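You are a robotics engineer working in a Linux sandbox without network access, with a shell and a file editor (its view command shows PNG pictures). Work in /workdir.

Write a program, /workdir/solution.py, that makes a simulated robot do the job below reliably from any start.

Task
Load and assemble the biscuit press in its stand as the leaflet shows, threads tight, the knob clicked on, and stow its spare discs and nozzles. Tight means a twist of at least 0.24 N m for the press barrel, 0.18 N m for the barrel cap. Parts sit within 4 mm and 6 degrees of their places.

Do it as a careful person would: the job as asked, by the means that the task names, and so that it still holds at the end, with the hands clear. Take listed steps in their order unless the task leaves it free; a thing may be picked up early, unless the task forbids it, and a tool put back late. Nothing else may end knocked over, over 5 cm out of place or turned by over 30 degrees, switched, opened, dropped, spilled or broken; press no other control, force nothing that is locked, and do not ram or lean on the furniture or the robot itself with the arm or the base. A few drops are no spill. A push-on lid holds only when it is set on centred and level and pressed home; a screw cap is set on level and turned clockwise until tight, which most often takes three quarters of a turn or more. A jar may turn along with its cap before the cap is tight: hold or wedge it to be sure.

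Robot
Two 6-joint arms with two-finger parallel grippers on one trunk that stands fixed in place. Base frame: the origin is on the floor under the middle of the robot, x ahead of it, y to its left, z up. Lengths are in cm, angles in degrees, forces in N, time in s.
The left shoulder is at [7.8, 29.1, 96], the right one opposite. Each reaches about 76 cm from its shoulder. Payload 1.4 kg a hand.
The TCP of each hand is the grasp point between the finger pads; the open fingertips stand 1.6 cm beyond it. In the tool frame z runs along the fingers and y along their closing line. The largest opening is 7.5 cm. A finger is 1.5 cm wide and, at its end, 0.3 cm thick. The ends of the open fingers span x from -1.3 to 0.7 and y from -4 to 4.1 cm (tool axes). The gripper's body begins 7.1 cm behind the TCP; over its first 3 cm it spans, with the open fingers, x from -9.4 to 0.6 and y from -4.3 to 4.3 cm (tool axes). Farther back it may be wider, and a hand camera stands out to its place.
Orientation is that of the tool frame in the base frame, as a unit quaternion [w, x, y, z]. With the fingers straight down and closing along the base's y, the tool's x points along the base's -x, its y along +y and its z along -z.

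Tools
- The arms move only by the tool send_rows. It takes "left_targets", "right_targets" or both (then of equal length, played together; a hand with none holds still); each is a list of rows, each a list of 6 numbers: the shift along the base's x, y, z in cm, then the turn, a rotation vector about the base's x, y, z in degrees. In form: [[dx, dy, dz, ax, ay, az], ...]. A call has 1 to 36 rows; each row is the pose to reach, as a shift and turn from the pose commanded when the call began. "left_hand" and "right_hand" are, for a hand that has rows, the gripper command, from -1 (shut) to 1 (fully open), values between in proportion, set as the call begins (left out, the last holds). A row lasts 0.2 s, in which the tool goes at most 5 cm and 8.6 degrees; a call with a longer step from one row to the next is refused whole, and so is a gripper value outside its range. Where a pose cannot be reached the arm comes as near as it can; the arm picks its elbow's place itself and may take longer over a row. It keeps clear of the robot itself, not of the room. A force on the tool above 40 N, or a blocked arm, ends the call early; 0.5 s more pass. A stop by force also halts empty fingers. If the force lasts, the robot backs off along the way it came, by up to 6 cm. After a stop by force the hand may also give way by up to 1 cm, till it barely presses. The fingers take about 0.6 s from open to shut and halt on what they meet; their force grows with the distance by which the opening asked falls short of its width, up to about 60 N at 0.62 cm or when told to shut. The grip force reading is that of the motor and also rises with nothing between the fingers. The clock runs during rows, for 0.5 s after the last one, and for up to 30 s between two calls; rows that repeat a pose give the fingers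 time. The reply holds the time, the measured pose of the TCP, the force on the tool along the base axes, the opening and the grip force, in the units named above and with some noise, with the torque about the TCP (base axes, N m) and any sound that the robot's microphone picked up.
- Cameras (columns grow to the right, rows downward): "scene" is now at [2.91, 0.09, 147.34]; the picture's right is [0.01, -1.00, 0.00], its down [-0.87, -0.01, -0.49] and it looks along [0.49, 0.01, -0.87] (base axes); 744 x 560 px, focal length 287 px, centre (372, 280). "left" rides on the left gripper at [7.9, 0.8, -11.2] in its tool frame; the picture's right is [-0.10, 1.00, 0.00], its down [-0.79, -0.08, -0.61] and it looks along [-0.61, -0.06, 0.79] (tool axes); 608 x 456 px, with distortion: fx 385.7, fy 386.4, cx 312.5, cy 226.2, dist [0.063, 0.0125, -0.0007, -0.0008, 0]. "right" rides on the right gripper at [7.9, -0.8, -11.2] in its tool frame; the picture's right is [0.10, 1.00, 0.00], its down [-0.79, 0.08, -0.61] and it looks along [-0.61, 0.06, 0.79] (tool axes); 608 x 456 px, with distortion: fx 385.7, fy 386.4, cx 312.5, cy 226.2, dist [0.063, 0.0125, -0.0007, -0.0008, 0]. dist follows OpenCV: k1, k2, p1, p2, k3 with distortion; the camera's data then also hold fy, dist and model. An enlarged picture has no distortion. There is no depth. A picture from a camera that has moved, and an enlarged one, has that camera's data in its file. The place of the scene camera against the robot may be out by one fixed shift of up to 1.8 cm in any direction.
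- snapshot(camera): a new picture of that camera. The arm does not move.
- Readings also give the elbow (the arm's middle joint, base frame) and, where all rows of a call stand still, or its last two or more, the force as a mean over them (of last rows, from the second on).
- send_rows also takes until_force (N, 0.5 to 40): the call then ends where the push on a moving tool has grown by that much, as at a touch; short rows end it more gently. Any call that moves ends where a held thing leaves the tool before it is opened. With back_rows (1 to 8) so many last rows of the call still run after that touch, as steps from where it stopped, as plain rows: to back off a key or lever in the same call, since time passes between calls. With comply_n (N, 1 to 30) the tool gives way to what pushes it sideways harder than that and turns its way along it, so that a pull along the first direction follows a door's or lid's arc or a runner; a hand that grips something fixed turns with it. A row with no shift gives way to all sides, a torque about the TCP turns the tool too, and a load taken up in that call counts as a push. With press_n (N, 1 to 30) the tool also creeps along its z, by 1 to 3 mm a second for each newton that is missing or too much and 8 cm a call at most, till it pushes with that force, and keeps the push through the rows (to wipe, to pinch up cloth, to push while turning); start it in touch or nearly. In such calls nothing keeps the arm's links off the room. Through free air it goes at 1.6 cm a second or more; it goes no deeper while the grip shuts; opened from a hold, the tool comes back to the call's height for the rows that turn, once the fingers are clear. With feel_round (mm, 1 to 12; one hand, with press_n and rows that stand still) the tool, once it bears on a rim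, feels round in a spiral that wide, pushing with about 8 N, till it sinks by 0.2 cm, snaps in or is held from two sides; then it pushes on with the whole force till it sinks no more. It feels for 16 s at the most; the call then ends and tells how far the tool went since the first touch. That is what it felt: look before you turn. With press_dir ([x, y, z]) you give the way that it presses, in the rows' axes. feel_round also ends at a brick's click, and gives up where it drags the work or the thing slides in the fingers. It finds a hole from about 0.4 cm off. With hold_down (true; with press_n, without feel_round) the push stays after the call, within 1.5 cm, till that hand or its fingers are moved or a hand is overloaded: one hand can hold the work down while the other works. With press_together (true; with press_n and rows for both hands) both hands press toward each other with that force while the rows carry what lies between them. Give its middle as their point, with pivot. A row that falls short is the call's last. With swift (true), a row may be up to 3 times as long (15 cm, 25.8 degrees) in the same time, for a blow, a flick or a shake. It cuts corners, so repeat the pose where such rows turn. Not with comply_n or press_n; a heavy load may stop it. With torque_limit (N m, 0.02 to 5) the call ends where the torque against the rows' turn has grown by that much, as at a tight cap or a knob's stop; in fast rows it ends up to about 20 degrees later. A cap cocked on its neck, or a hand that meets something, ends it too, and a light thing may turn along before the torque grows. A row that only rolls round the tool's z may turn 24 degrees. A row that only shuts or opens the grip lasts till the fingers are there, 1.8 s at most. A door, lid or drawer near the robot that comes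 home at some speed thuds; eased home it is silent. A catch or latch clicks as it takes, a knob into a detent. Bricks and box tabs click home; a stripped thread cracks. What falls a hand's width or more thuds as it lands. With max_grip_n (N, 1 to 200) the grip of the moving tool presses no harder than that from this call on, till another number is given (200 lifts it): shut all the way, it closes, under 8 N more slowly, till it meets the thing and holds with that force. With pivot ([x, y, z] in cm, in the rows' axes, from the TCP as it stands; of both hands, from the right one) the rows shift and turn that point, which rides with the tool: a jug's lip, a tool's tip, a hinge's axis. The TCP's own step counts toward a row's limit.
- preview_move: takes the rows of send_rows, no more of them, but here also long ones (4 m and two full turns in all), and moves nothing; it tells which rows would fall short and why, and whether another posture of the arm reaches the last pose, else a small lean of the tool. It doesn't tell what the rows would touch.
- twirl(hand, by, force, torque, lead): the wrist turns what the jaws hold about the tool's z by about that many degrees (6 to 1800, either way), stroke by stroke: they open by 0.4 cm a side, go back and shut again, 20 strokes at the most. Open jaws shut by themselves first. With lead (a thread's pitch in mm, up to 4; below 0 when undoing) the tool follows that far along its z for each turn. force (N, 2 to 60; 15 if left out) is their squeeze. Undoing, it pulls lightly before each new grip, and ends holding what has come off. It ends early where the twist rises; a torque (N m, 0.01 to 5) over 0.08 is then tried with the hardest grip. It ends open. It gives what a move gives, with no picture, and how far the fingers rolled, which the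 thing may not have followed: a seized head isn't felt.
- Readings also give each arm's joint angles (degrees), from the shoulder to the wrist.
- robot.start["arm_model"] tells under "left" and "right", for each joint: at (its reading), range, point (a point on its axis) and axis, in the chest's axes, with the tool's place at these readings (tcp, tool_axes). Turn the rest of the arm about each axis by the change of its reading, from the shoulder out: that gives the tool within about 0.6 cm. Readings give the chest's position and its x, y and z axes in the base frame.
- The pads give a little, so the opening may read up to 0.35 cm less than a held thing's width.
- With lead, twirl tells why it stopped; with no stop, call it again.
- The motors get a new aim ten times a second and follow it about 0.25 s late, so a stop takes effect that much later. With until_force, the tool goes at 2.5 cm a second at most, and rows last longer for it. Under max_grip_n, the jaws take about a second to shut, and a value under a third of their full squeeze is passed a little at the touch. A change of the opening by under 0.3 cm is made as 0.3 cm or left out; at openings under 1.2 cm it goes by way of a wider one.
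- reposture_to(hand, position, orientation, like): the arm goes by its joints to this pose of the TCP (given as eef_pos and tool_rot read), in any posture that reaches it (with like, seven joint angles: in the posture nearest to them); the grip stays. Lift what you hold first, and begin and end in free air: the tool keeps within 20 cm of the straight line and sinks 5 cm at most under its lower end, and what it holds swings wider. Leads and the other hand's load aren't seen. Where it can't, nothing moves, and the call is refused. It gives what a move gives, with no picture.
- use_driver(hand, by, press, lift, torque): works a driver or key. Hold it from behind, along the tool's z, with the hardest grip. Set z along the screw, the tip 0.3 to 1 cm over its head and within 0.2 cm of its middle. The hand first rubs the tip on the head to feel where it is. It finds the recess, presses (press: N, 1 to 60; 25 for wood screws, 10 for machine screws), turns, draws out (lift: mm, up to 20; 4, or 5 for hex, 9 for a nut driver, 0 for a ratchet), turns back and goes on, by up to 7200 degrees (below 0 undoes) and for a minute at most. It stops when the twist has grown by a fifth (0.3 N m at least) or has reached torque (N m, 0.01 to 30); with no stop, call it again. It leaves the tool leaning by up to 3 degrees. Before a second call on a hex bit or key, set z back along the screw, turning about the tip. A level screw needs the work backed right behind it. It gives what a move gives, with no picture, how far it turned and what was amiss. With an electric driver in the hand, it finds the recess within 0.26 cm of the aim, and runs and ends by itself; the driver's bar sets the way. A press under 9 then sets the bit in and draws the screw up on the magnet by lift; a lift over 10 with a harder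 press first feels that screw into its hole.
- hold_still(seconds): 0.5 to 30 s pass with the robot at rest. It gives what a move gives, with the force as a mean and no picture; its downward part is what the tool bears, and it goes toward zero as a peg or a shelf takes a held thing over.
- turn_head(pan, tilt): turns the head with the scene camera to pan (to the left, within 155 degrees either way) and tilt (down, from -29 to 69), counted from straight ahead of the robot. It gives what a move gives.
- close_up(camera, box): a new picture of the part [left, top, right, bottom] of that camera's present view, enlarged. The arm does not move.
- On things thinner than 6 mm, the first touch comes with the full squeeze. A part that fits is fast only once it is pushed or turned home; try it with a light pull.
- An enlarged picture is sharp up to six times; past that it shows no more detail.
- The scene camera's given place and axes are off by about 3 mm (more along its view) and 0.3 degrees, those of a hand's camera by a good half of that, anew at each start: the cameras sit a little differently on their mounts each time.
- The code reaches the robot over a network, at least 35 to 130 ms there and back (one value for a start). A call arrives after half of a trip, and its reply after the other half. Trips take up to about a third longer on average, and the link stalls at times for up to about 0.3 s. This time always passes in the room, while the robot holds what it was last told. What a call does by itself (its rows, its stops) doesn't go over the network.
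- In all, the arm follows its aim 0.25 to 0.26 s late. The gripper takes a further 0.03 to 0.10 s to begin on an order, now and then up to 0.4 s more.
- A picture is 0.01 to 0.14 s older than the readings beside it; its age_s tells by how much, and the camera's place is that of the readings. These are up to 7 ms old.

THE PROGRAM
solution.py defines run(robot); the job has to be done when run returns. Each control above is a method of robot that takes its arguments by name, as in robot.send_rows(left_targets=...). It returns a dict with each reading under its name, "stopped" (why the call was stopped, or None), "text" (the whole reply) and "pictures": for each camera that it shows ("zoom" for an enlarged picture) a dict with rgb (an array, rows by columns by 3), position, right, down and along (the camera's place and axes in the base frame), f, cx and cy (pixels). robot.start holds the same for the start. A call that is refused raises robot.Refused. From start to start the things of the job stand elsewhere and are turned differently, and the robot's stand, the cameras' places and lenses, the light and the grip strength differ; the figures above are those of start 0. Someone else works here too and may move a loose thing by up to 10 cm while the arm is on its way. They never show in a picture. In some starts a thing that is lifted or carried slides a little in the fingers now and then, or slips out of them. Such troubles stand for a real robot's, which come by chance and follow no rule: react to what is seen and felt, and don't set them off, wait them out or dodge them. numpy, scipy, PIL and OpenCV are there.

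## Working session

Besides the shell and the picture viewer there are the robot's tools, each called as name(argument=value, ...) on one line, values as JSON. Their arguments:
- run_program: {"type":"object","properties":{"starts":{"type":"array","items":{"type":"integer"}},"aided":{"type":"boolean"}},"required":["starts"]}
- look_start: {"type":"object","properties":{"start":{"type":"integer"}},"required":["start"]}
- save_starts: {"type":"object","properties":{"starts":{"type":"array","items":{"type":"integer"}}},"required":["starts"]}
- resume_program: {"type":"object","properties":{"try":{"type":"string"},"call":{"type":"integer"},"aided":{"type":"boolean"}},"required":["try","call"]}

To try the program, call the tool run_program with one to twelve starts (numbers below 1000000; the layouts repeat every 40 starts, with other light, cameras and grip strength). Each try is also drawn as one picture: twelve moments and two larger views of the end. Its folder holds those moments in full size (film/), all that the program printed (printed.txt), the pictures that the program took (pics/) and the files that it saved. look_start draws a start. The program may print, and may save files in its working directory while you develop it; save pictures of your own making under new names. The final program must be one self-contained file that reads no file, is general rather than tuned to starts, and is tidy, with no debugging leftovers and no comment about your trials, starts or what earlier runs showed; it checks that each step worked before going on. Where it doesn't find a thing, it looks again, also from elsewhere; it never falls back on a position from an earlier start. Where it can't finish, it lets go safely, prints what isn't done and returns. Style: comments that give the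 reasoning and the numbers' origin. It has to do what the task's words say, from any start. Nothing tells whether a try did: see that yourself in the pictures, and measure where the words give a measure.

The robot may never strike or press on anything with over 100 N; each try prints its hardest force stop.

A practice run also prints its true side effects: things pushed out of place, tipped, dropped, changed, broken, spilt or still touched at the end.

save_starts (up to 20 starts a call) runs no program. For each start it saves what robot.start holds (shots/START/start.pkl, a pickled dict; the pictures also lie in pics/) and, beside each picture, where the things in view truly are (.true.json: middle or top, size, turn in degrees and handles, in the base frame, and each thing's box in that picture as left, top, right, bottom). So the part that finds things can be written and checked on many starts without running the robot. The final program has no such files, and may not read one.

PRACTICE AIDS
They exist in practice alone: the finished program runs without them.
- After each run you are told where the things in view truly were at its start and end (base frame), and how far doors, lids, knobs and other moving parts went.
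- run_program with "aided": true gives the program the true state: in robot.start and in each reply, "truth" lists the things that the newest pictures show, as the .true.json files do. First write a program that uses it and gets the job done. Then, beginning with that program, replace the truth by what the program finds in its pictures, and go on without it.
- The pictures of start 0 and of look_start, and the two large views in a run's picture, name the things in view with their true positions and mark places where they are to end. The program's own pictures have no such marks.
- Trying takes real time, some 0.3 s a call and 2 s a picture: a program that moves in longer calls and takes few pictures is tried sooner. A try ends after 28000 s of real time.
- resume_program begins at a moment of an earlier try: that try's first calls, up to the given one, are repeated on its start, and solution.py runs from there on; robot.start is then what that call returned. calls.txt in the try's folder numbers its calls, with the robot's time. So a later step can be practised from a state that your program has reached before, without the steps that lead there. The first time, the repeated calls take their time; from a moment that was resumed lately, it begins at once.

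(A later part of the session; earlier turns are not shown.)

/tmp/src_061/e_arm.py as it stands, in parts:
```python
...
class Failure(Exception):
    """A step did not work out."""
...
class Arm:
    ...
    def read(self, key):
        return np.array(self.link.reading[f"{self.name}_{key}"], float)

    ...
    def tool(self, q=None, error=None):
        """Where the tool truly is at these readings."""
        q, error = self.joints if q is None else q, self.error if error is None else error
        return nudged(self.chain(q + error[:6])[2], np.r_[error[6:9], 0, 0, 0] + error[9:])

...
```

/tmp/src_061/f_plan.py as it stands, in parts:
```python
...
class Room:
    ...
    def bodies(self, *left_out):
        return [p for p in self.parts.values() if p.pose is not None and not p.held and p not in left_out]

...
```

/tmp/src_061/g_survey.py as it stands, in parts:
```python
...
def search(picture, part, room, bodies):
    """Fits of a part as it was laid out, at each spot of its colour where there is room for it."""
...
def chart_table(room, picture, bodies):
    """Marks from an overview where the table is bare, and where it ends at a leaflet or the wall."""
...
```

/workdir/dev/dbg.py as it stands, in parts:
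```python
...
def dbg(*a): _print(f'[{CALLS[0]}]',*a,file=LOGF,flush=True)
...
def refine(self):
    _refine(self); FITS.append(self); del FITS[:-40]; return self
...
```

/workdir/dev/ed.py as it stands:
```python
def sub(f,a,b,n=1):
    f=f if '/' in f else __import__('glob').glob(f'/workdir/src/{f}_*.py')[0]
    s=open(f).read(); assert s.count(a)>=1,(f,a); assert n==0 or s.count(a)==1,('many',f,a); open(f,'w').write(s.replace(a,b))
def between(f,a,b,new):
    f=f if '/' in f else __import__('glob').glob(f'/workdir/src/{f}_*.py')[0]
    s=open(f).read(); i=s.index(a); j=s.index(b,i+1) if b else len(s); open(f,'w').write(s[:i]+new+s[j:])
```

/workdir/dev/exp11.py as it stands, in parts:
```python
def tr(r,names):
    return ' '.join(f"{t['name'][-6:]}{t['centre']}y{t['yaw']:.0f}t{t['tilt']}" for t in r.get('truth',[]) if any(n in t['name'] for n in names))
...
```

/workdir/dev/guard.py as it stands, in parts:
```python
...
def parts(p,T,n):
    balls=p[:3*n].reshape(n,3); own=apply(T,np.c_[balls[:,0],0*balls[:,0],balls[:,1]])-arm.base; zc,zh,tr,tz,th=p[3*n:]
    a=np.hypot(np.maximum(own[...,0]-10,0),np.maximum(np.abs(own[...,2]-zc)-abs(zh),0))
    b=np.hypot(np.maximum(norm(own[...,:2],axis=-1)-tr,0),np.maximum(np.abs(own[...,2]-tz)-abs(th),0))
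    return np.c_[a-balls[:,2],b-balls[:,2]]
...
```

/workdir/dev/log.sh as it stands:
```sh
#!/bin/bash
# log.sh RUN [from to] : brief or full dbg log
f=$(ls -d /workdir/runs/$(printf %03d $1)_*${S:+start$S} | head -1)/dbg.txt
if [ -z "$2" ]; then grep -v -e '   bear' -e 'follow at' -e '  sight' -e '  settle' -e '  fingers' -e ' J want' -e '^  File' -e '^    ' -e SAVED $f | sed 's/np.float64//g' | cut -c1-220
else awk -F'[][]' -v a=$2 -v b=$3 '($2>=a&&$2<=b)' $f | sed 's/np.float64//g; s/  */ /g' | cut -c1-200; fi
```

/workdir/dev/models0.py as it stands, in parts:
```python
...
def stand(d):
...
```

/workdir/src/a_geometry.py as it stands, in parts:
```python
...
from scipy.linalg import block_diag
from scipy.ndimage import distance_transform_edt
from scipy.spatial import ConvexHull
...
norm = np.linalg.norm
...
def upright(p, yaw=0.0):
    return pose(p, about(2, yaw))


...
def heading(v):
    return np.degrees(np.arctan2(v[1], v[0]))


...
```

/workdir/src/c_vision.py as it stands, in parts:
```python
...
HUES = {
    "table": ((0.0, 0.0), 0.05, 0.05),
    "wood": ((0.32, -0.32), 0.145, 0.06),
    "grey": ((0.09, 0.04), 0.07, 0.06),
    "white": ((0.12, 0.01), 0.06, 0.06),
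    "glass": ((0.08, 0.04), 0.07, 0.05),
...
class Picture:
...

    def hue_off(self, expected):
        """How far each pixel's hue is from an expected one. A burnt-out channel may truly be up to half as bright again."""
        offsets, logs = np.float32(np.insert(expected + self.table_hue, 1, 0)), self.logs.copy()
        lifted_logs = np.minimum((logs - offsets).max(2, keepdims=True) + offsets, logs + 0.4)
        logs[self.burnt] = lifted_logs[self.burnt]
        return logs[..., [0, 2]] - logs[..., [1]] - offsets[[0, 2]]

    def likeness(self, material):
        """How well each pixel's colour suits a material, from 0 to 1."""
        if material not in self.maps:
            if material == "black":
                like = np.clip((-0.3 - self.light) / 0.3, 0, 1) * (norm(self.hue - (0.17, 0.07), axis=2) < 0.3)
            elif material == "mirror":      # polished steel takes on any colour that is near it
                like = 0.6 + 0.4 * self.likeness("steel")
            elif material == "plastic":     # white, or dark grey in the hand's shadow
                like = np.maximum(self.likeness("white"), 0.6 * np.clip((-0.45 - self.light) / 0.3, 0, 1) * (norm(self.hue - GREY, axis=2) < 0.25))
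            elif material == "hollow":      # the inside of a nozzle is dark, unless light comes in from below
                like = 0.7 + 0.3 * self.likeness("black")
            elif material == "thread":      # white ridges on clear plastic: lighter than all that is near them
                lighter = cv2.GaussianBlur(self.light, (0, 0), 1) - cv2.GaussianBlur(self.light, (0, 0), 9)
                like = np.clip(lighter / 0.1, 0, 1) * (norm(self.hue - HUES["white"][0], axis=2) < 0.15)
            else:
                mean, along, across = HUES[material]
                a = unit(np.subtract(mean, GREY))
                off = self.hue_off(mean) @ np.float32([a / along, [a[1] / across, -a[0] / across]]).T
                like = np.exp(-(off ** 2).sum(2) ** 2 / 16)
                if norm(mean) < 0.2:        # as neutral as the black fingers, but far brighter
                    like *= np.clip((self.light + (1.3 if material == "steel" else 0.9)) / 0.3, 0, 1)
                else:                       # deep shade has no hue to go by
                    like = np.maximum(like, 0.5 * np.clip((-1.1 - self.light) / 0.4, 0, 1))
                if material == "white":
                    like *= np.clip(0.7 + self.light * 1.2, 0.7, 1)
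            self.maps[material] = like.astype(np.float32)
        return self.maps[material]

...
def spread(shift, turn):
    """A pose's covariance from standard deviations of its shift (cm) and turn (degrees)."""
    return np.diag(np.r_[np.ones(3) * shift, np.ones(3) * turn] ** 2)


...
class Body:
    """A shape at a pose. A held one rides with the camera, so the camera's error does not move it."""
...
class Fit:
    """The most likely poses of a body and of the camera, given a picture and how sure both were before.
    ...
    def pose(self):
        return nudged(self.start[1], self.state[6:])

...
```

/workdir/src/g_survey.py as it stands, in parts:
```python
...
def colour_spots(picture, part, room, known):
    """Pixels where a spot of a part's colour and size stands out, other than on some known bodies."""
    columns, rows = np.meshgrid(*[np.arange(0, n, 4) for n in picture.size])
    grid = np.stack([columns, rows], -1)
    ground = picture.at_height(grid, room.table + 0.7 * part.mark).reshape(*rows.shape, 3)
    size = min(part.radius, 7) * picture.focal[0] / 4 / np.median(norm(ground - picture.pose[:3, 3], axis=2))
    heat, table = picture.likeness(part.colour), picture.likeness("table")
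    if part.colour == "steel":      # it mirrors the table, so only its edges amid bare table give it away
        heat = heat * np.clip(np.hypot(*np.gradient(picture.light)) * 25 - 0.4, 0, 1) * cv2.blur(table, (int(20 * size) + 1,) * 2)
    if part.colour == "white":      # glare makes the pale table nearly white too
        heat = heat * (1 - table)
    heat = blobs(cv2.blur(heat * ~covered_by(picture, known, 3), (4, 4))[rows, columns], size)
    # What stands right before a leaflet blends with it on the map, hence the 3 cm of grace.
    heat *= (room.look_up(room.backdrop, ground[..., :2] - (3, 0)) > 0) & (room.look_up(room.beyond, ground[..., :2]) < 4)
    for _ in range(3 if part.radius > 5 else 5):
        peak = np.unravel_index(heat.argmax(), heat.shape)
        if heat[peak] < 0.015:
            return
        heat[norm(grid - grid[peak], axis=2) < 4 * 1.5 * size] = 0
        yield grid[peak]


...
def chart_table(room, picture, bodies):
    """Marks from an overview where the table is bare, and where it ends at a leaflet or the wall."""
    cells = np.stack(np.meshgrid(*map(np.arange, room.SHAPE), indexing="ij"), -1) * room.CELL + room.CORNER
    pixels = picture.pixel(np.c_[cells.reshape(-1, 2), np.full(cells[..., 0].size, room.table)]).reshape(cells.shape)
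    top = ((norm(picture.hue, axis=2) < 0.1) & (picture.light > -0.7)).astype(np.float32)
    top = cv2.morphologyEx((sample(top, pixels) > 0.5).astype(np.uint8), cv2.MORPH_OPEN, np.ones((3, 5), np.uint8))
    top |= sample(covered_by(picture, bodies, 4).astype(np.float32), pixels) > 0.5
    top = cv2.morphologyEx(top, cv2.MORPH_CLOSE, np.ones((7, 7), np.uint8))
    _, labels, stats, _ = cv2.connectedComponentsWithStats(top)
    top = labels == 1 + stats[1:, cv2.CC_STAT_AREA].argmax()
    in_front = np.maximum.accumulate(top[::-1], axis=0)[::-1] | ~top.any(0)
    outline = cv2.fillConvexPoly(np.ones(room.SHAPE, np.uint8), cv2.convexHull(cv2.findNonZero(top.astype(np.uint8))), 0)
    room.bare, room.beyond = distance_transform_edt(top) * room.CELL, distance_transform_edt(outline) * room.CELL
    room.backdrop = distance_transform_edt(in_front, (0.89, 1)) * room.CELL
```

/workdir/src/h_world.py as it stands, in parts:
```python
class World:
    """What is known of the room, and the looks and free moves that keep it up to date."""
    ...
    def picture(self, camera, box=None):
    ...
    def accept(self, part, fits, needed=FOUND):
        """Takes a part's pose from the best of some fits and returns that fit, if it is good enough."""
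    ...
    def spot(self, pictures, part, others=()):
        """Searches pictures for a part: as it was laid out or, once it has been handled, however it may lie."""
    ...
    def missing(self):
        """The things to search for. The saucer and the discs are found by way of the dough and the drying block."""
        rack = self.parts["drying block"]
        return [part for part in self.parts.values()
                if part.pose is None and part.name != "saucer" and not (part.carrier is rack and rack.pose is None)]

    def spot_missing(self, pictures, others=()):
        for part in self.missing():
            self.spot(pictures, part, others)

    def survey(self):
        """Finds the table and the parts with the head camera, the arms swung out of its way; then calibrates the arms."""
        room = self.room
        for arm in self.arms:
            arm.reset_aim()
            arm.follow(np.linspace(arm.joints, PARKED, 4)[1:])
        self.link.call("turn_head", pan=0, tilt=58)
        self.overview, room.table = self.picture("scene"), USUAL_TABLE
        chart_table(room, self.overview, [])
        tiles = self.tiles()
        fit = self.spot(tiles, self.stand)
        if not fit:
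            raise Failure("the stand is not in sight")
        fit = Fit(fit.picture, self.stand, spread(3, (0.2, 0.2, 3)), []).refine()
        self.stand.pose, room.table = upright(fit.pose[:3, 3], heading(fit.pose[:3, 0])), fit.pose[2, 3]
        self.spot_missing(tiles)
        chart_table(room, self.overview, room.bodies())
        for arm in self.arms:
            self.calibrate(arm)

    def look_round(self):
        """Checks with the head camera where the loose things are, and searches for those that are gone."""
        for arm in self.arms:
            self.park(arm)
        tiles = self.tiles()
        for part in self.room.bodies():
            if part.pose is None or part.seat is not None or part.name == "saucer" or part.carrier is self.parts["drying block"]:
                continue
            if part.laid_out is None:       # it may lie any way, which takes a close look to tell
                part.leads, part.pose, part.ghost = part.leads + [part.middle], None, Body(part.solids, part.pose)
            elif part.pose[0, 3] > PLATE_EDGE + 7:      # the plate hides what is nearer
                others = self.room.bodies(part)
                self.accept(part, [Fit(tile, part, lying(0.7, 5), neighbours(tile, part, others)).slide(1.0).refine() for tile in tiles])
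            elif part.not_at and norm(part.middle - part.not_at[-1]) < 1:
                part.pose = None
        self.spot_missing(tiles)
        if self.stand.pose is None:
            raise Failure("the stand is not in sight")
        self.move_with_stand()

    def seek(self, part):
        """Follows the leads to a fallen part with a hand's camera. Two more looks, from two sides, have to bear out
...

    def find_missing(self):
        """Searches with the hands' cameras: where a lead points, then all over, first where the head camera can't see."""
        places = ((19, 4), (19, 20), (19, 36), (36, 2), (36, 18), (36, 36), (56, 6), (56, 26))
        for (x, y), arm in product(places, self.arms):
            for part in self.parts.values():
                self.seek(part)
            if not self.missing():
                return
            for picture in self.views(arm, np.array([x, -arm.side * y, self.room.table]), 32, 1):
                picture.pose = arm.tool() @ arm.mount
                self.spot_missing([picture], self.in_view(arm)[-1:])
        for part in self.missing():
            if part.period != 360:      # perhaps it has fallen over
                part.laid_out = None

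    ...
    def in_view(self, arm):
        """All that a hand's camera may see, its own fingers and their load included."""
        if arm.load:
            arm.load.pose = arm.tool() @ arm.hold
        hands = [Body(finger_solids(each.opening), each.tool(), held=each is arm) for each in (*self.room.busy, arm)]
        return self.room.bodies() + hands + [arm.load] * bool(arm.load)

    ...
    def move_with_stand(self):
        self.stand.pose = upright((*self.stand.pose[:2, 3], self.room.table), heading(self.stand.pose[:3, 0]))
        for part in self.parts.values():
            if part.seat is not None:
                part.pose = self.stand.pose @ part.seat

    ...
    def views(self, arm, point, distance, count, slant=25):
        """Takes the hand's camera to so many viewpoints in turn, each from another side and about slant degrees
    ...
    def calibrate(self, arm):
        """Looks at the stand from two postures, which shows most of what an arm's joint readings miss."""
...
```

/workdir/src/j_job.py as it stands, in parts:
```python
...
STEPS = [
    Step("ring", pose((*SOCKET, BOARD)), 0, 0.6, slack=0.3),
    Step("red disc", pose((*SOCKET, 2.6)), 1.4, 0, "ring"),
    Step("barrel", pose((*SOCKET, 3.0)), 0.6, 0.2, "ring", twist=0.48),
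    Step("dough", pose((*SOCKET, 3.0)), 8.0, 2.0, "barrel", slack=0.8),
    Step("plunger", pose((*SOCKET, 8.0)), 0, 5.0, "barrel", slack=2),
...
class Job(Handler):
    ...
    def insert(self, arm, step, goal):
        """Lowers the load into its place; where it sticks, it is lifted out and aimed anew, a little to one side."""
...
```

View /workdir/view/m.png

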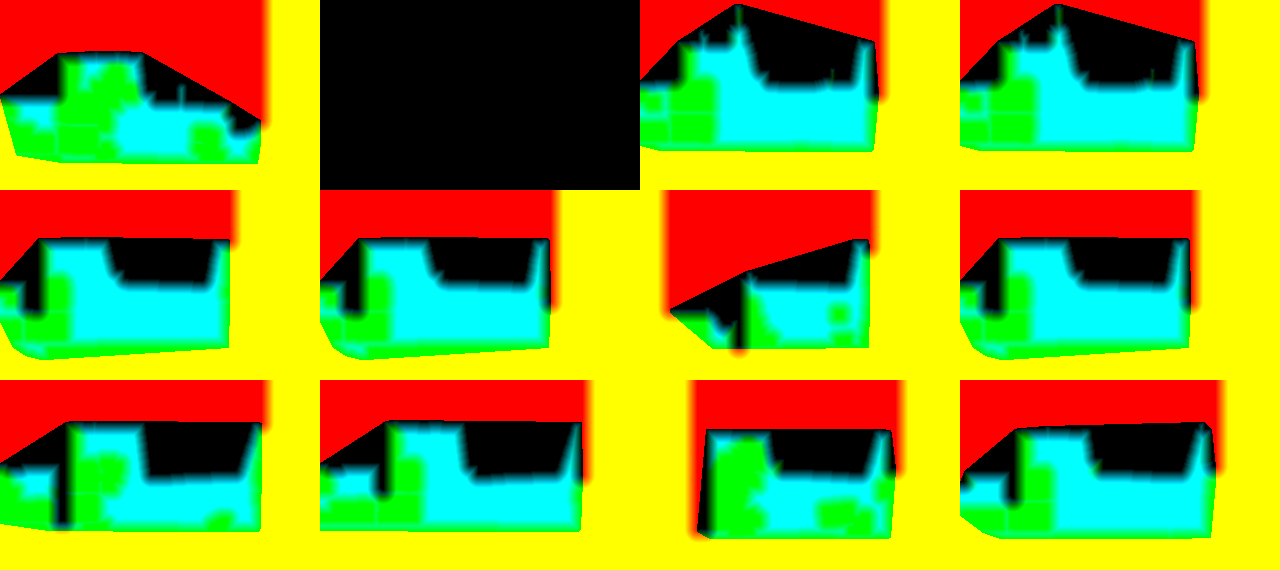

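```bash
cd /workdir; cat > /tmp/e3.py <<'EOF'
exec(open('/workdir/dev/ed.py').read())
between('c','    def hue_off(self, expected):','    def likeness(self, material):','''    def hue_off(self, material):
        """How far each pixel's hue is from a material's. Bright materials burn out in strong light, and
        a burnt-out channel may truly be up to half as bright again."""
        expected = np.float32(HUES[material][0])
        if material not in ("table", "wood", "dough"):
            return self.hue - expected
        offsets = np.insert(expected + self.table_hue, 1, 0)
        logs = np.minimum((self.logs - offsets).max(2, keepdims=True), self.logs - offsets + 0.4 * self.burnt)
        return logs[..., [0, 2]] - logs[..., [1]]

''')
sub('c','off = self.hue_off(mean) @','off = self.hue_off(material) @')
sub('g','heat = heat * (1 - table)','heat = heat * (1 - table * ~picture.burnt.all(2))')
sub('g','''    top = ((norm(picture.hue, axis=2) < 0.1) & (picture.light > -0.7)).astype(np.float32)
''','''    top, glare = (norm(picture.hue_off("table"), axis=2) < 0.1) & (picture.light > -0.7), picture.burnt.all(2)
    top = (top & binary_fill_holes(top & ~glare)).astype(np.float32)        # sheer white counts only amid the table's green
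''')
sub('a','distance_transform_edt','binary_fill_holes, distance_transform_edt')
EOF
python3 /tmp/e3.py; grep -n -A12 'def hue_off' src/c_vision.py; time python3 dev/surv2.py 062_start50 049_start4 062_start51 gain=1.2 062_start51 062_start53 062_start54
```

```text
70:    def hue_off(self, material):
71-        """How far each pixel's hue is from a material's. Bright materials burn out in strong light, and
72-        a burnt-out channel may truly be up to half as bright again."""
73-        expected = np.float32(HUES[material][0])
74-        if material not in ("table", "wood", "dough"):
75-            return self.hue - expected
76-        offsets = np.insert(expected + self.table_hue, 1, 0)
77-        logs = np.minimum((self.logs - offsets).max(2, keepdims=True), self.logs - offsets + 0.4 * self.burnt)
78-        return logs[..., [0, 2]] - logs[..., [1]]
79-
80-    def likeness(self, material):
81-        """How well each pixel's colour suits a material, from 0 to 1."""
82-        if material not in self.maps:
062_start50 1.0 74.1 stan:0.61[39. -0.] dryi:0.44[ 29. -32.] sauc:[27. -0.] ring:0.78[53. 20.] cap:0.81[44. 21.] barr:0.45[30. 17.] doug:0.64[27. -0.] plun:0.38NONE knob:0.25NONE red :[ 29. -29.] blue:[ 26. -36.] yell:[ 31. -36.] firs:0.59[ 43. -25.] seco:0.57[ 53. -38.]
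049_start4 1.0 73.7 stan:0.82 dryi:0.64 sauc: ring:0.82 cap:0.77 barr:0.50 doug:0.62 plun:0.67 knob:0.50 red : blue: yell: firs:0.73 seco:0.70
062_start51 1.0 73.6 stan:0.78 dryi:0.64 sauc: ring:0.79 cap:0.78 barr:0.59 doug:0.58 plun:0.77 knob:0.63 red : blue: yell: firs:0.71 seco:0.63
062_start51 1.2 73.8 stan:0.65 dryi:0.60 sauc: ring:0.81 cap:0.81 barr:0.30NONE doug:0.64 plun:0.37NONE knob:0.33NONE red : blue: yell: firs:0.72 seco:0.57
062_start53 1.2 73.5 stan:0.85 dryi:0.55 sauc: ring:0.78 cap:0.79 barr:0.46 doug:0.47 plun:0.18NONE knob:0.10NONE red : blue: yell: firs:0.52 seco:0.50
062_start54 1.2 73.5 stan:0.82 dryi:0.41NONE sauc: ring:0.81 cap:0.84 barr:0.30NONE doug:0.55 plun:0.16NONE knob:0.18NONE red :NONE blue:NONE yell:NONE firs:0.66 seco:0.62
real	1m52.811s
user	1m52.804s
sys	0m1.030s
```

View /workdir/view/m.png

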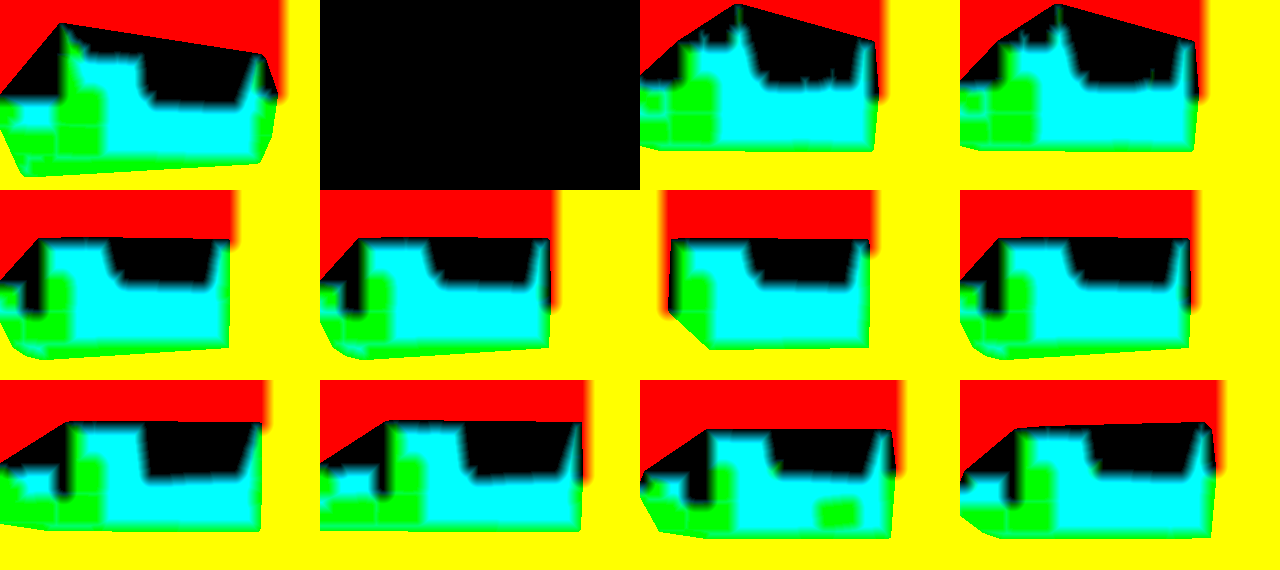

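```bash
cd /workdir; cat > /tmp/e4.py <<'EOF'
exec(open('/workdir/dev/ed.py').read())
between('h','    def find_missing(self):','        for part in self.missing():\n            if part.period','''    def sweep(self):
        """Yields the hand cameras' pictures of all the table, first where the head camera can't see, each with the hand in it."""
        places = ((19, 4), (19, 20), (19, 36), (36, 2), (36, 18), (36, 36), (56, 6), (56, 26))
        for (x, y), arm in product(places, self.arms):
            for picture in self.views(arm, np.array([x, -arm.side * y, self.room.table]), 32, 1):
                picture.pose = arm.tool() @ arm.mount
                yield picture, self.in_view(arm)[-1]

    def find_missing(self):
        """Searches with the hands' cameras: where a lead points, then all over."""
        for part in self.parts.values():
            self.seek(part)
        for picture, hand in self.sweep() if self.missing() else ():
            self.spot_missing([picture], [hand])
            for part in self.parts.values():
                self.seek(part)
            if not self.missing():
                return
''')
sub('h','''        fit = self.spot(tiles, self.stand)
        if not fit:
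            raise Failure("the stand is not in sight")
        fit = Fit(fit.picture, self.stand, spread(3, (0.2, 0.2, 3)), []).refine()
        self.stand.pose, room.table = upright(fit.pose[:3, 3], heading(fit.pose[:3, 0])), fit.pose[2, 3]
        self.spot_missing(tiles)
        chart_table(room, self.overview, room.bodies())
        for arm in self.arms:
            self.calibrate(arm)
''','''        fit, lean = self.find_stand(tiles)
        fit = Fit(fit.picture, self.stand, spread(3, (lean, lean, 3)), fit.others).refine()
        self.stand.pose, room.table = upright(fit.pose[:3, 3], heading(fit.pose[:3, 0])), fit.pose[2, 3]
        self.spot_missing(tiles)
        chart_table(room, self.overview, room.bodies())
        for arm in self.arms:
            self.calibrate(arm)

    def find_stand(self, tiles):
        """A fit of the stand, by the head camera or else by a hand's, and by how many degrees that camera may be off level."""
        fit = self.spot(tiles, self.stand)
        if fit:
            return fit, 0.2
        for picture, hand in self.sweep():
            fits = search(picture, self.stand, self.room, [hand])
            fit = self.accept(self.stand, [Fit(picture, Body(self.stand.solids, f.pose), spread(2, 3), [hand]).refine() for f in fits])
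            if fit:
                return fit, 3
        raise Failure("the stand is not in sight")
''')
sub('h','''        if self.stand.pose is None:
            raise Failure("the stand is not in sight")
        self.move_with_stand()
''','''        if self.stand.pose is None:
            self.find_stand([])
        self.move_with_stand()
''')
EOF
python3 /tmp/e4.py; cat > dev/exp24.py <<'EOF'

# the head camera's stand search is made to fail
_fs=World.find_stand
def fs(self,tiles):
    r=_fs(self,[]); dbg('STAND by hand',r[0].score,self.stand.pose[:3,3],heading(self.stand.pose[:3,0]),tr(self.link.reading,['stand'])); return r
World.find_stand=fs
del STEPS[2:]
EOF
dev/mk.sh dev/dbg.py dev/exp11.py; grep -n -A22 'def find_missing' src/h_world.py
```

```text
161:    def find_missing(self):
162-        """Searches with the hands' cameras: where a lead points, then all over."""
163-        for part in self.parts.values():
164-            self.seek(part)
165-        for picture, hand in self.sweep() if self.missing() else ():
166-            self.spot_missing([picture], [hand])
167-            for part in self.parts.values():
168-                self.seek(part)
169-            if not self.missing():
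170-                return
171-        for part in self.missing():
172-            if part.period != 360:      # perhaps it has fallen over
173-                part.laid_out = None
174-
175-    # -- free moves --
176-
177-    def balls(self, arm):
178-        hand = hand_balls(arm.opening)
179-        return np.vstack([hand, load_balls(arm.load, arm.hold)]) if arm.load else hand
180-
181-    def go(self, arm, q):
182-        if np.isnan(q).any():
183-            raise Failure(f"the {arm.name} arm cannot reach that far")
```

run_program(starts=[50,56,58], aided=true)

```text
start 50: the program ran to its end; ended at 2315 s after 914 calls; force stops 0; side effects: none; picture: runs/067_start50/film.png
truly, at the start (base frame, cm): press stand middle [40.7, -0.9, 74.9], turned -98.0 degrees; six-sided end ring middle [53.7, 19.7, 73.8], turned -96.0 degrees; pattern disc middle [30.3, -29.1, 75.4], turned -92.0 degrees; pattern disc middle [32.2, -36.4, 76.4], turned -92.0 degrees; pattern disc middle [27.8, -36.3, 76.4], turned -92.0 degrees; chilled dough roll middle [28.1, -0.5, 75.9], turned 98.0 degrees; plunger middle [27.4, 8.5, 77.6], turned -103.0 degrees; piping nozzle middle [44.0, -25.0, 74.9], turned -51.0 degrees; piping nozzle middle [54.9, -38.4, 74.9], turned -165.0 degrees; press barrel middle [31.5, 16.5, 75.3], turned 25.0 degrees; barrel cap middle [44.6, 20.3, 73.7], turned -60.0 degrees; plunger knob middle [26.1, -14.1, 74.4], turned -179.0 degrees; saucer middle [28.1, -0.5, 73.6], turned 98.0 degrees; drying block middle [30.2, -32.9, 74.4], turned -92.0 degrees; leaflet middle [60.3, -11.5, 86.3], turned -91.0 degrees; pineapple biscuit middle [33.2, 38.6, 74.5], turned 170.0 degrees
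truly, at the end (base frame, cm): press stand middle [40.8, -0.9, 74.9], turned -98.0 degrees; six-sided end ring middle [41.5, 4.9, 76.0], turned -98.0 degrees; pattern disc middle [41.5, 4.9, 75.8], turned -128.0 degrees; pattern disc middle [38.2, -3.1, 77.4], turned 76.0 degrees; pattern disc middle [42.7, -3.7, 77.4], turned 89.0 degrees; chilled dough roll middle [41.6, 4.9, 78.5], turned 137.0 degrees; plunger middle [41.5, 4.9, 85.6], turned -125.0 degrees; piping nozzle middle [42.0, -9.5, 77.1], turned -39.0 degrees; piping nozzle middle [37.3, -8.8, 77.1], turned -125.0 degrees; press barrel middle [41.5, 4.9, 81.0], turned -167.0 degrees; barrel cap middle [41.5, 4.9, 85.8], turned -90.0 degrees; plunger knob middle [41.5, 4.9, 90.5], turned -124.0 degrees; pineapple biscuit middle [27.4, 44.5, 74.5], turned -110.0 degrees; pineapple biscuit middle [27.4, 50.4, 74.5], turned -150.0 degrees; pineapple biscuit middle [27.4, 38.6, 74.5], turned -70.0 degrees; pineapple biscuit middle [33.2, 44.5, 74.5], turned 130.0 degrees
At the knob: the knob is not where it was.
At the knob: the knob is nowhere to be seen.
The press is assembled.

start 56: the program ran to its end; ended at 1305 s after 635 calls; force stops 0; side effects: none; picture: runs/067_start56/film.png
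truly, at the start (base frame, cm): press stand middle [39.6, 1.6, 74.9], turned -91.0 degrees; six-sided end ring middle [28.2, 22.8, 73.8], turned -101.0 degrees; pattern disc middle [38.0, -14.8, 75.4], turned -83.0 degrees; pattern disc middle [41.0, -21.8, 76.4], turned -83.0 degrees; pattern disc middle [36.6, -22.3, 76.4], turned -83.0 degrees; chilled dough roll middle [24.9, 12.1, 75.9], turned 106.0 degrees; plunger middle [24.2, -10.4, 77.6], turned 153.0 degrees; piping nozzle middle [26.4, -31.2, 74.9], turned -93.0 degrees; press barrel middle [24.3, 36.8, 75.3], turned 128.0 degrees; barrel cap middle [40.1, 23.2, 73.7], turned -137.0 degrees; plunger knob middle [34.2, 38.6, 74.4], turned -132.0 degrees; saucer middle [24.9, 12.1, 73.6], turned 106.0 degrees; drying block middle [38.5, -18.6, 74.4], turned -83.0 degrees; leaflet middle [56.1, -1.4, 86.3], turned -90.0 degrees; pineapple biscuit middle [28.2, 48.6, 74.5], turned 170.0 degrees; pineapple biscuit middle [22.3, 48.6, 74.5], turned -70.0 degrees
truly, at the end (base frame, cm): press stand middle [39.6, 1.6, 74.9], turned -91.0 degrees; six-sided end ring middle [39.7, 7.4, 76.0], turned -93.0 degrees; pattern disc middle [39.6, 7.4, 75.8], turned -75.0 degrees; pattern disc middle [37.2, -0.9, 77.4], turned -93.0 degrees; pattern disc middle [41.8, -0.9, 77.4], turned -90.0 degrees; chilled dough roll middle [39.7, 7.5, 78.5], turned 33.0 degrees; plunger middle [39.6, 7.4, 85.6], turned -167.0 degrees; piping nozzle middle [41.9, -6.8, 77.1], turned -164.0 degrees; piping nozzle middle [37.0, -6.6, 77.1], turned 137.0 degrees; press barrel middle [39.7, 7.4, 81.0], turned -177.0 degrees; barrel cap middle [39.7, 7.4, 85.8], turned -173.0 degrees; plunger knob middle [39.6, 7.4, 90.5], turned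 -156.0 degrees; pineapple biscuit middle [22.3, 48.6, 74.5], turned -70.0 degrees; pineapple biscuit middle [28.2, 48.6, 74.5], turned 170.0 degrees; pineapple biscuit middle [22.3, 54.5, 74.5], turned -110.0 degrees; pineapple biscuit middle [28.2, 54.5, 74.5], turned 130.0 degrees
At the ring: the ring is not where it was.
The press is assembled.

start 58: the program ran to its end; ended at 1340 s after 644 calls; force stops 0; side effects: none; picture: runs/067_start58/film.png
truly, at the start (base frame, cm): press stand middle [45.2, -11.1, 74.9], turned -89.0 degrees; six-sided end ring middle [33.5, 6.1, 73.8], turned -44.0 degrees; pattern disc middle [39.0, -27.5, 75.4], turned -106.0 degrees; pattern disc middle [38.9, -35.1, 76.4], turned -106.0 degrees; pattern disc middle [34.7, -33.9, 76.4], turned -106.0 degrees; chilled dough roll middle [33.1, -5.5, 75.9], turned 77.0 degrees; plunger middle [50.7, 7.9, 77.6], turned -166.0 degrees; piping nozzle middle [53.9, -17.7, 74.9], turned 42.0 degrees; piping nozzle middle [32.2, -13.6, 74.9], turned -170.0 degrees; press barrel middle [35.5, 23.7, 75.3], turned 69.0 degrees; barrel cap middle [64.4, 17.6, 73.7], turned -49.0 degrees; plunger knob middle [51.3, 22.9, 74.4], turned -136.0 degrees; drying block middle [37.9, -31.2, 74.4], turned -106.0 degrees; saucer middle [33.1, -5.5, 73.6], turned 77.0 degrees; leaflet middle [68.4, -11.3, 86.3], turned -92.0 degrees; pineapple biscuit middle [32.4, 38.6, 74.5], turned -70.0 degrees
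truly, at the end (base frame, cm): press stand middle [44.7, -11.3, 74.9], turned -93.0 degrees; six-sided end ring middle [44.9, -5.6, 76.0], turned -93.0 degrees; pattern disc middle [44.9, -5.6, 75.8], turned -74.0 degrees; pattern disc middle [42.0, -13.7, 77.4], turned -91.0 degrees; pattern disc middle [46.8, -14.1, 77.4], turned -90.0 degrees; chilled dough roll middle [45.1, -5.4, 78.5], turned 87.0 degrees; plunger middle [44.9, -5.5, 85.6], turned -169.0 degrees; piping nozzle middle [41.9, -19.5, 77.1], turned 30.0 degrees; piping nozzle middle [46.8, -19.7, 77.1], turned 158.0 degrees; press barrel middle [44.9, -5.6, 81.0], turned 161.0 degrees; barrel cap middle [44.9, -5.6, 85.8], turned -83.0 degrees; plunger knob middle [44.9, -5.5, 90.5], turned -179.0 degrees; pineapple biscuit middle [32.4, 50.4, 74.5], turned -150.0 degrees; pineapple biscuit middle [32.4, 44.5, 74.5], turned -110.0 degrees; pineapple biscuit middle [32.4, 38.6, 74.5], turned -70.0 degrees; biscuit sheet middle [35.3, 44.5, 73.4], turned -90.0 degrees
The press is assembled.
```

```bash
cd /workdir; cp -r src /tmp/src_067; S=50 dev/log.sh 67 | grep -v -e stroke -e lower -e gauge -e seated -e support | cut -c1-330 | head -70
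```

```text
[19] {'stand': [39.3, -0.5, 76.0], 'drying block': [28.7, -32.5, 75.5], 'saucer': [26.8, -0.0, 74.6], 'ring': [52.6, 20.0, 74.9], 'cap': [43.5, 20.7, 74.8], 'barrel': [30.3, 17.0, 76.5], 'dough': [26.8, -0.0, 76.9], 'plu
[69] find_missing ['knob'] 4.1s
[84] take ('left', (0.2), 'tilt', (0.0)) 0.5s
[100] DONE ring t=247 d ring[41.6, 4.8, 76.0]y-98t0
[105]   fallen knob 25s [((0.43), (0.45), [26.1, 9.4, 74.9], 44), ((0.38), (0.41), [27.4, 10.1, 76.2], 10), ((0.38), (0.38), [24.4, -13.3, 75.1], 1)]
[107]   fallen knob 34s [((0.47), (0.47), [26.9, 9.7, 74.9], 21), ((0.45), (0.45), [26.5, 9.7, 75.1], 46), ((0.36), (0.38), [26.5, 9.2, 74.3], 135)]
[111] SEEK knob [[26.0, 9.0, 75.0]] -> ([26.5, 9.6, 74.6], 'tilt', 18, 'hd', -149) 35s r knob[26.1, -14.1, 74.4]y-179t0
[111] find_missing [] 59.4s
[121] take ('right', (0.1), 'tilt', (8.0)) 0.5s
[141] DONE red disc t=372 n disc[41.5, 4.9, 75.8]y-127t0 n disc[32.2, -36.4, 76.4]y-92t93 n disc[27.8, -36.3, 76.4]y-92t93
[143] find_missing [] 0.0s
[183] take ('left', (0.0), 'tilt', (0.0)) 6.3s
[220] turning_range ('left', (0.00011459665254114654), 180.0) 0.1s
[272] TEXT send_rows stopped in row 12 (left hand): the torque grew by the amount asked; the commanded pose is now the measured one ["left joints allow a turn about the tool's z of: [200.0, -40.0]", 'stopped in row 12 (l
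[283] DONE barrel t=699 barrel[41.6, 4.9, 81.0]y-168t0 el cap[44.6, 20.3, 73.7]y-60t0
[285] find_missing [] 0.0s
[298] take ('left', (0.0), 'tilt', (0.0)) 0.9s
[316] DONE dough t=752 h roll[41.4, 4.9, 78.5]y134t0
[318] find_missing [] 0.0s
[327] take ('left', (0.2), 'tilt', (8.0)) 0.7s
[350] DONE plunger t=812 lunger[41.7, 4.8, 85.6]y-134t0 r knob[26.1, -14.1, 74.4]y-179t0
[352] find_missing [] 0.0s
[361] take ('left', (0.4), 'tilt', (0.0)) 0.7s
[386] turning_range ('left', (0.00011459665254114654), 180.0) 0.1s
[461] DONE cap t=1087 el cap[41.6, 4.9, 85.8]y-93t0
[463] find_missing [] 0.0s
[471] PRINT At the knob: the knob is not where it was.
[478]   fallen knob 14s [((0.18), (0.18), [42.8, 1.5, 88.6], 58), ((0.16), (0.17), [43.0, 1.7, 88.4], 62), ((0.15), (0.15), [50.3, 2.2, 76.5], 55)]
[478]   fallen knob 7s [((0.21), (0.28), [24.7, 47.4, 75.7], 79), ((0.2), (0.27), [24.6, 47.1, 75.9], 95), ((0.2), (0.24), [24.6, 41.3, 76.0], 81)]
[478]   fallen knob 18s [((0.16), (0.16), [42.6, 1.4, 88.9], 57), ((0.16), (0.16), [43.0, 1.5, 88.3], 60), ((0.15), (0.15), [43.0, 1.6, 88.6], 57)]
[478]   fallen knob 9s [((0.16), (0.18), [53.2, 47.9, 75.8], 87), ((0.15), (0.17), [67.3, 51.1, 76.1], 5), ((0.14), (0.16), [53.1, 47.8, 75.9], 91)]
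[478] look_round {'stand': [39, 0, 76], 'drying': [29, -32, 75], 'saucer': [27, 0, 75], 'knob': None, 'blue d': [26, -36, 77], 'yellow': [31, -36, 77], 'first ': [43, -25, 76], 'second': [53, -38, 76]} 49.7s
[482]   fallen knob 16s [((0.53), (0.53), [26.7, 3.3, 76.6], 116), ((0.37), (0.44), [26.7, 3.6, 77.4], 76), ((0.27), (0.4), [18.9, 14.7, 76.3], 128)]
[490]   fallen knob 22s [((0.31), (0.31), [36.6, 6.7, 82.9], 85), ((0.28), (0.28), [36.7, 6.7, 82.8], 90), ((0.27), (0.42), [24.4, -13.5, 76.1], 89)]
[496] SEEK knob [[27.0, 10.0, 75.0]] -> None 39s r knob[26.1, -14.1, 74.4]y-179t0
[498]   fallen knob 9s [((0.36), (0.36), [24.5, -13.1, 75.2], 1), ((0.31), (0.31), [24.5, -12.9, 75.3], 72), ((0.28), (0.28), [24.6, -12.8, 75.3], 12)]
[502]   fallen knob 10s [((0.19), (0.24), [18.9, -1.4, 77.0], 123), ((0.17), (0.29), [17.7, -0.4, 75.2], 74), ((0.13), (0.19), [17.6, -11.5, 75.1], 75)]
[505]   fallen knob 10s [((0.17), (0.22), [18.2, 30.2, 76.4], 64), ((0.13), (0.17), [18.6, 30.3, 76.7], 117), ((0.12), (0.16), [18.1, 30.2, 76.0], 67)]
[508]   fallen knob 8s [((0.21), (0.28), [18.2, -16.2, 76.7], 117), ((0.15), (0.24), [18.3, -14.5, 77.7], 35), ((0.15), (0.19), [18.6, -15.8, 76.2], 100)]
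[511]   fallen knob 11s [((0.25), (0.28), [29.7, 51.8, 76.1], 69), ((0.22), (0.26), [24.7, 47.4, 76.1], 3), ((0.19), (0.22), [24.7, 47.6, 76.0], 24)]
[514]   fallen knob 10s [((0.13), (0.18), [17.5, -33.8, 75.1], 87), ((0.12), (0.18), [30.4, -46.7, 76.8], 66), ((0.11), (0.15), [17.8, -42.9, 76.4], 40)]
[517]   fallen knob 14s [((0.3), (0.36), [50.1, -29.1, 74.7], 138), ((0.3), (0.3), [44.5, -23.2, 79.7], 49), ((0.3), (0.31), [48.0, -28.1, 75.9], 19)]
[520]   fallen knob 16s [((0.31), (0.32), [49.7, -22.5, 75.5], 68), ((0.27), (0.33), [49.5, -9.1, 76.0], 69), ((0.27), (0.36), [46.9, -8.7, 78.5], 69)]
[523]   fallen knob 10s [((0.4), (0.42), [37.7, 2.1, 88.1], 137), ((0.35), (0.36), [49.8, 8.8, 76.2], 143), ((0.34), (0.38), [56.3, 6.4, 76.1], 146)]
[526]   fallen knob 13s [((0.43), (0.5), [45.7, 10.0, 75.7], 65), ((0.37), (0.44), [43.0, 7.1, 78.3], 81), ((0.33), (0.56), [45.2, 9.3, 75.9], 47)]
[529]   fallen knob 28s [((0.23), (0.25), [51.5, 8.3, 75.9], 88), ((0.19), (0.2), [41.4, 4.3, 77.7], 69), ((0.15), (0.16), [41.6, 8.0, 78.5], 119)]
[531]   fallen knob 40s [((0.24), (0.28), [55.0, 9.4, 76.2], 68), ((0.23), (0.29), [53.3, 7.8, 76.7], 123), ((0.21), (0.34), [52.7, 6.5, 74.9], 23)]
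[531] SEEK knob [[46.0, 10.0, 76.0]] -> None 68s r knob[26.1, -14.1, 74.4]y-179t0
[533]   fallen knob 9s [((0.23), (0.23), [33.8, 36.8, 75.0], 65), ((0.22), (0.22), [33.6, 36.4, 75.9], 69), ((0.22), (0.24), [33.6, 36.8, 75.9], 113)]
[536]   fallen knob 9s [((0.29), (0.29), [46.5, -23.1, 79.5], 163), ((0.28), (0.28), [49.5, -20.6, 75.5], 135), ((0.26), (0.28), [53.6, -32.1, 76.8], 86)]
[539]   fallen knob 18s [((0.36), (0.53), [39.4, -4.2, 76.3], 124), ((0.3), (0.59), [39.4, -4.2, 76.3], 124), ((0.3), (0.59), [39.9, -1.3, 78.8], 102)]
[542]   fallen knob 25s [((0.24), (0.38), [57.0, 10.1, 74.5], 36), ((0.23), (0.27), [51.6, 8.0, 75.8], 72), ((0.22), (0.23), [51.1, 7.6, 76.3], 71)]
[545]   fallen knob 6s [((0.29), (0.47), [54.4, 5.0, 76.8], 121), ((0.25), (0.45), [54.0, 5.3, 76.5], 103), ((0.23), (0.23), [51.8, 8.5, 75.2], 92)]
[548]   fallen knob 9s [((0.29), (0.32), [50.6, -30.9, 75.8], 83), ((0.27), (0.28), [52.5, -32.7, 77.7], 97), ((0.24), (0.28), [51.2, -20.2, 76.5], 85)]
[548] find_missing ['knob'] 294.7s
[548] PRINT At the knob: the knob is nowhere to be seen.
[555]   fallen knob 14s [((0.19), (0.19), [42.9, 1.5, 88.3], 56), ((0.18), (0.18), [42.7, 1.5, 88.6], 59), ((0.16), (0.16), [43.2, 1.6, 88.2], 62)]
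[555]   fallen knob 9s [((0.21), (0.27), [24.7, 47.4, 75.6], 82), ((0.2), (0.25), [24.5, 41.1, 76.3], 79), ((0.2), (0.26), [24.6, 47.2, 75.9], 85)]
[555]   fallen knob 20s [((0.17), (0.17), [42.6, 1.4, 88.8], 59), ((0.16), (0.16), [42.9, 1.5, 88.4], 59), ((0.14), (0.15), [43.0, 1.6, 88.7], 57)]
[555]   fallen knob 12s [((0.15), (0.19), [33.4, 47.9, 75.8], 60), ((0.15), (0.18), [33.4, 41.8, 75.8], 60), ((0.15), (0.15), [34.8, 48.4, 75.4], 100)]
[555] look_round {'stand': [39, 0, 76], 'drying': [29, -32, 75], 'saucer': [27, 0, 75], 'knob': None, 'blue d': [26, -36, 77], 'yellow': [31, -36, 77], 'first ': [42, -25, 76], 'second': [53, -38, 76]} 55.9s
[559]   fallen knob 9s [((0.38), (0.38), [24.4, -13.3, 75.1], 1), ((0.31), (0.31), [24.5, -13.2, 75.2], 71), ((0.3), (0.3), [24.5, -13.2, 75.1], 70)]
[562]   fallen knob 8s [((0.18), (0.23), [18.5, -1.2, 76.9], 133), ((0.16), (0.21), [18.4, -0.5, 76.3], 60), ((0.15), (0.19), [18.4, -1.1, 75.9], 109)]
[565]   fallen knob 9s [((0.15), (0.27), [18.0, 11.7, 76.6], 91), ((0.13), (0.28), [15.6, 7.2, 77.1], 46), ((0.12), (0.16), [18.1, 30.3, 76.3], 66)]
[568]   fallen knob 8s [((0.52), (0.56), [24.7, -13.8, 75.1], 57), ((0.43), (0.48), [24.8, -14.3, 75.7], 61), ((0.41), (0.44), [24.8, -14.5, 76.0], 73)]
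[570]   fallen knob 17s [((0.55), (0.55), [24.9, -14.0, 75.5], 20), ((0.55), (0.55), [24.9, -14.0, 75.5], 19), ((0.53), (0.53), [25.0, -14.1, 75.5], 3)]
[574] SEEK knob [[25.0, -14.0, 75.0]] -> ([24.6, -13.8, 75.6], 'tilt', 21, 'hd', -68) 17s r knob[26.1, -14.1, 74.4]y-179t0
[574] find_missing [] 52.0s
[590] take ('left', (1.0), 'tilt', (30.0)) 0.8s
[783] TEXT send_rows None ["right joints allow a turn about the tool's z of: [40.0, -200.0]", 'heard: snap']
```

```bash
cd /workdir; ls runs/067_start50/pics | head -60 | tr '\n' ' '; ls runs/067_start50/ov | grep -E '^(0559|0568|0570|0572|0574|0105)' | tr '\n' ' '; python3 - <<'EOF'
import cv2,numpy as np,glob
d='/workdir/runs/067_start50/ov/'
fs=[d+'0559_f0.jpg',d+'0568_f0.jpg',d+'0570_f0.jpg']+sorted(glob.glob(d+'057[24]_?.jpg'))[:1]
ims=[cv2.resize(cv2.imread(f),(760,570)) for f in fs]
cv2.imwrite('/workdir/view/m.png',np.vstack([np.hstack(ims[:2]),np.hstack(ims[2:4])]))
EOF
```

```text
000_left.json 000_left.png 000_right.json 000_right.png 000_scene.json 000_scene.png 007_scene.json 007_scene.png 008_zoom.json 008_zoom.png 009_zoom.json 009_zoom.png 010_zoom.json 010_zoom.png 011_zoom.json 011_zoom.png 014_left.json 014_left.png 017_left.json 017_left.png 021_right.json 021_right.png 024_right.json 024_right.png 031_left.json 031_left.png 036_right.json 036_right.png 041_left.json 041_left.png 046_right.json 046_right.png 050_left.json 050_left.png 054_right.json 054_right.png 058_left.json 058_left.png 062_right.json 062_right.png 066_left.json 066_left.png 069_right.json 069_right.png 073_left.json 073_left.png 077_right.json 077_right.png 080_left.json 080_left.png 084_right.json 084_right.png 088_left.json 088_left.png 092_right.json 092_right.png 096_left.json 096_left.png 103_left.json 103_left.png 0105_f0.jpg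 0105_f0.pk 0559_f0.jpg 0559_f0.pk 0568_f0.jpg 0568_f0.pk 0570_f0.jpg 0570_f0.pk 0572.png 0572_0.pkl 0572_r.jpg 0574.png 0574_0.pkl 0574_r.jpg 
```

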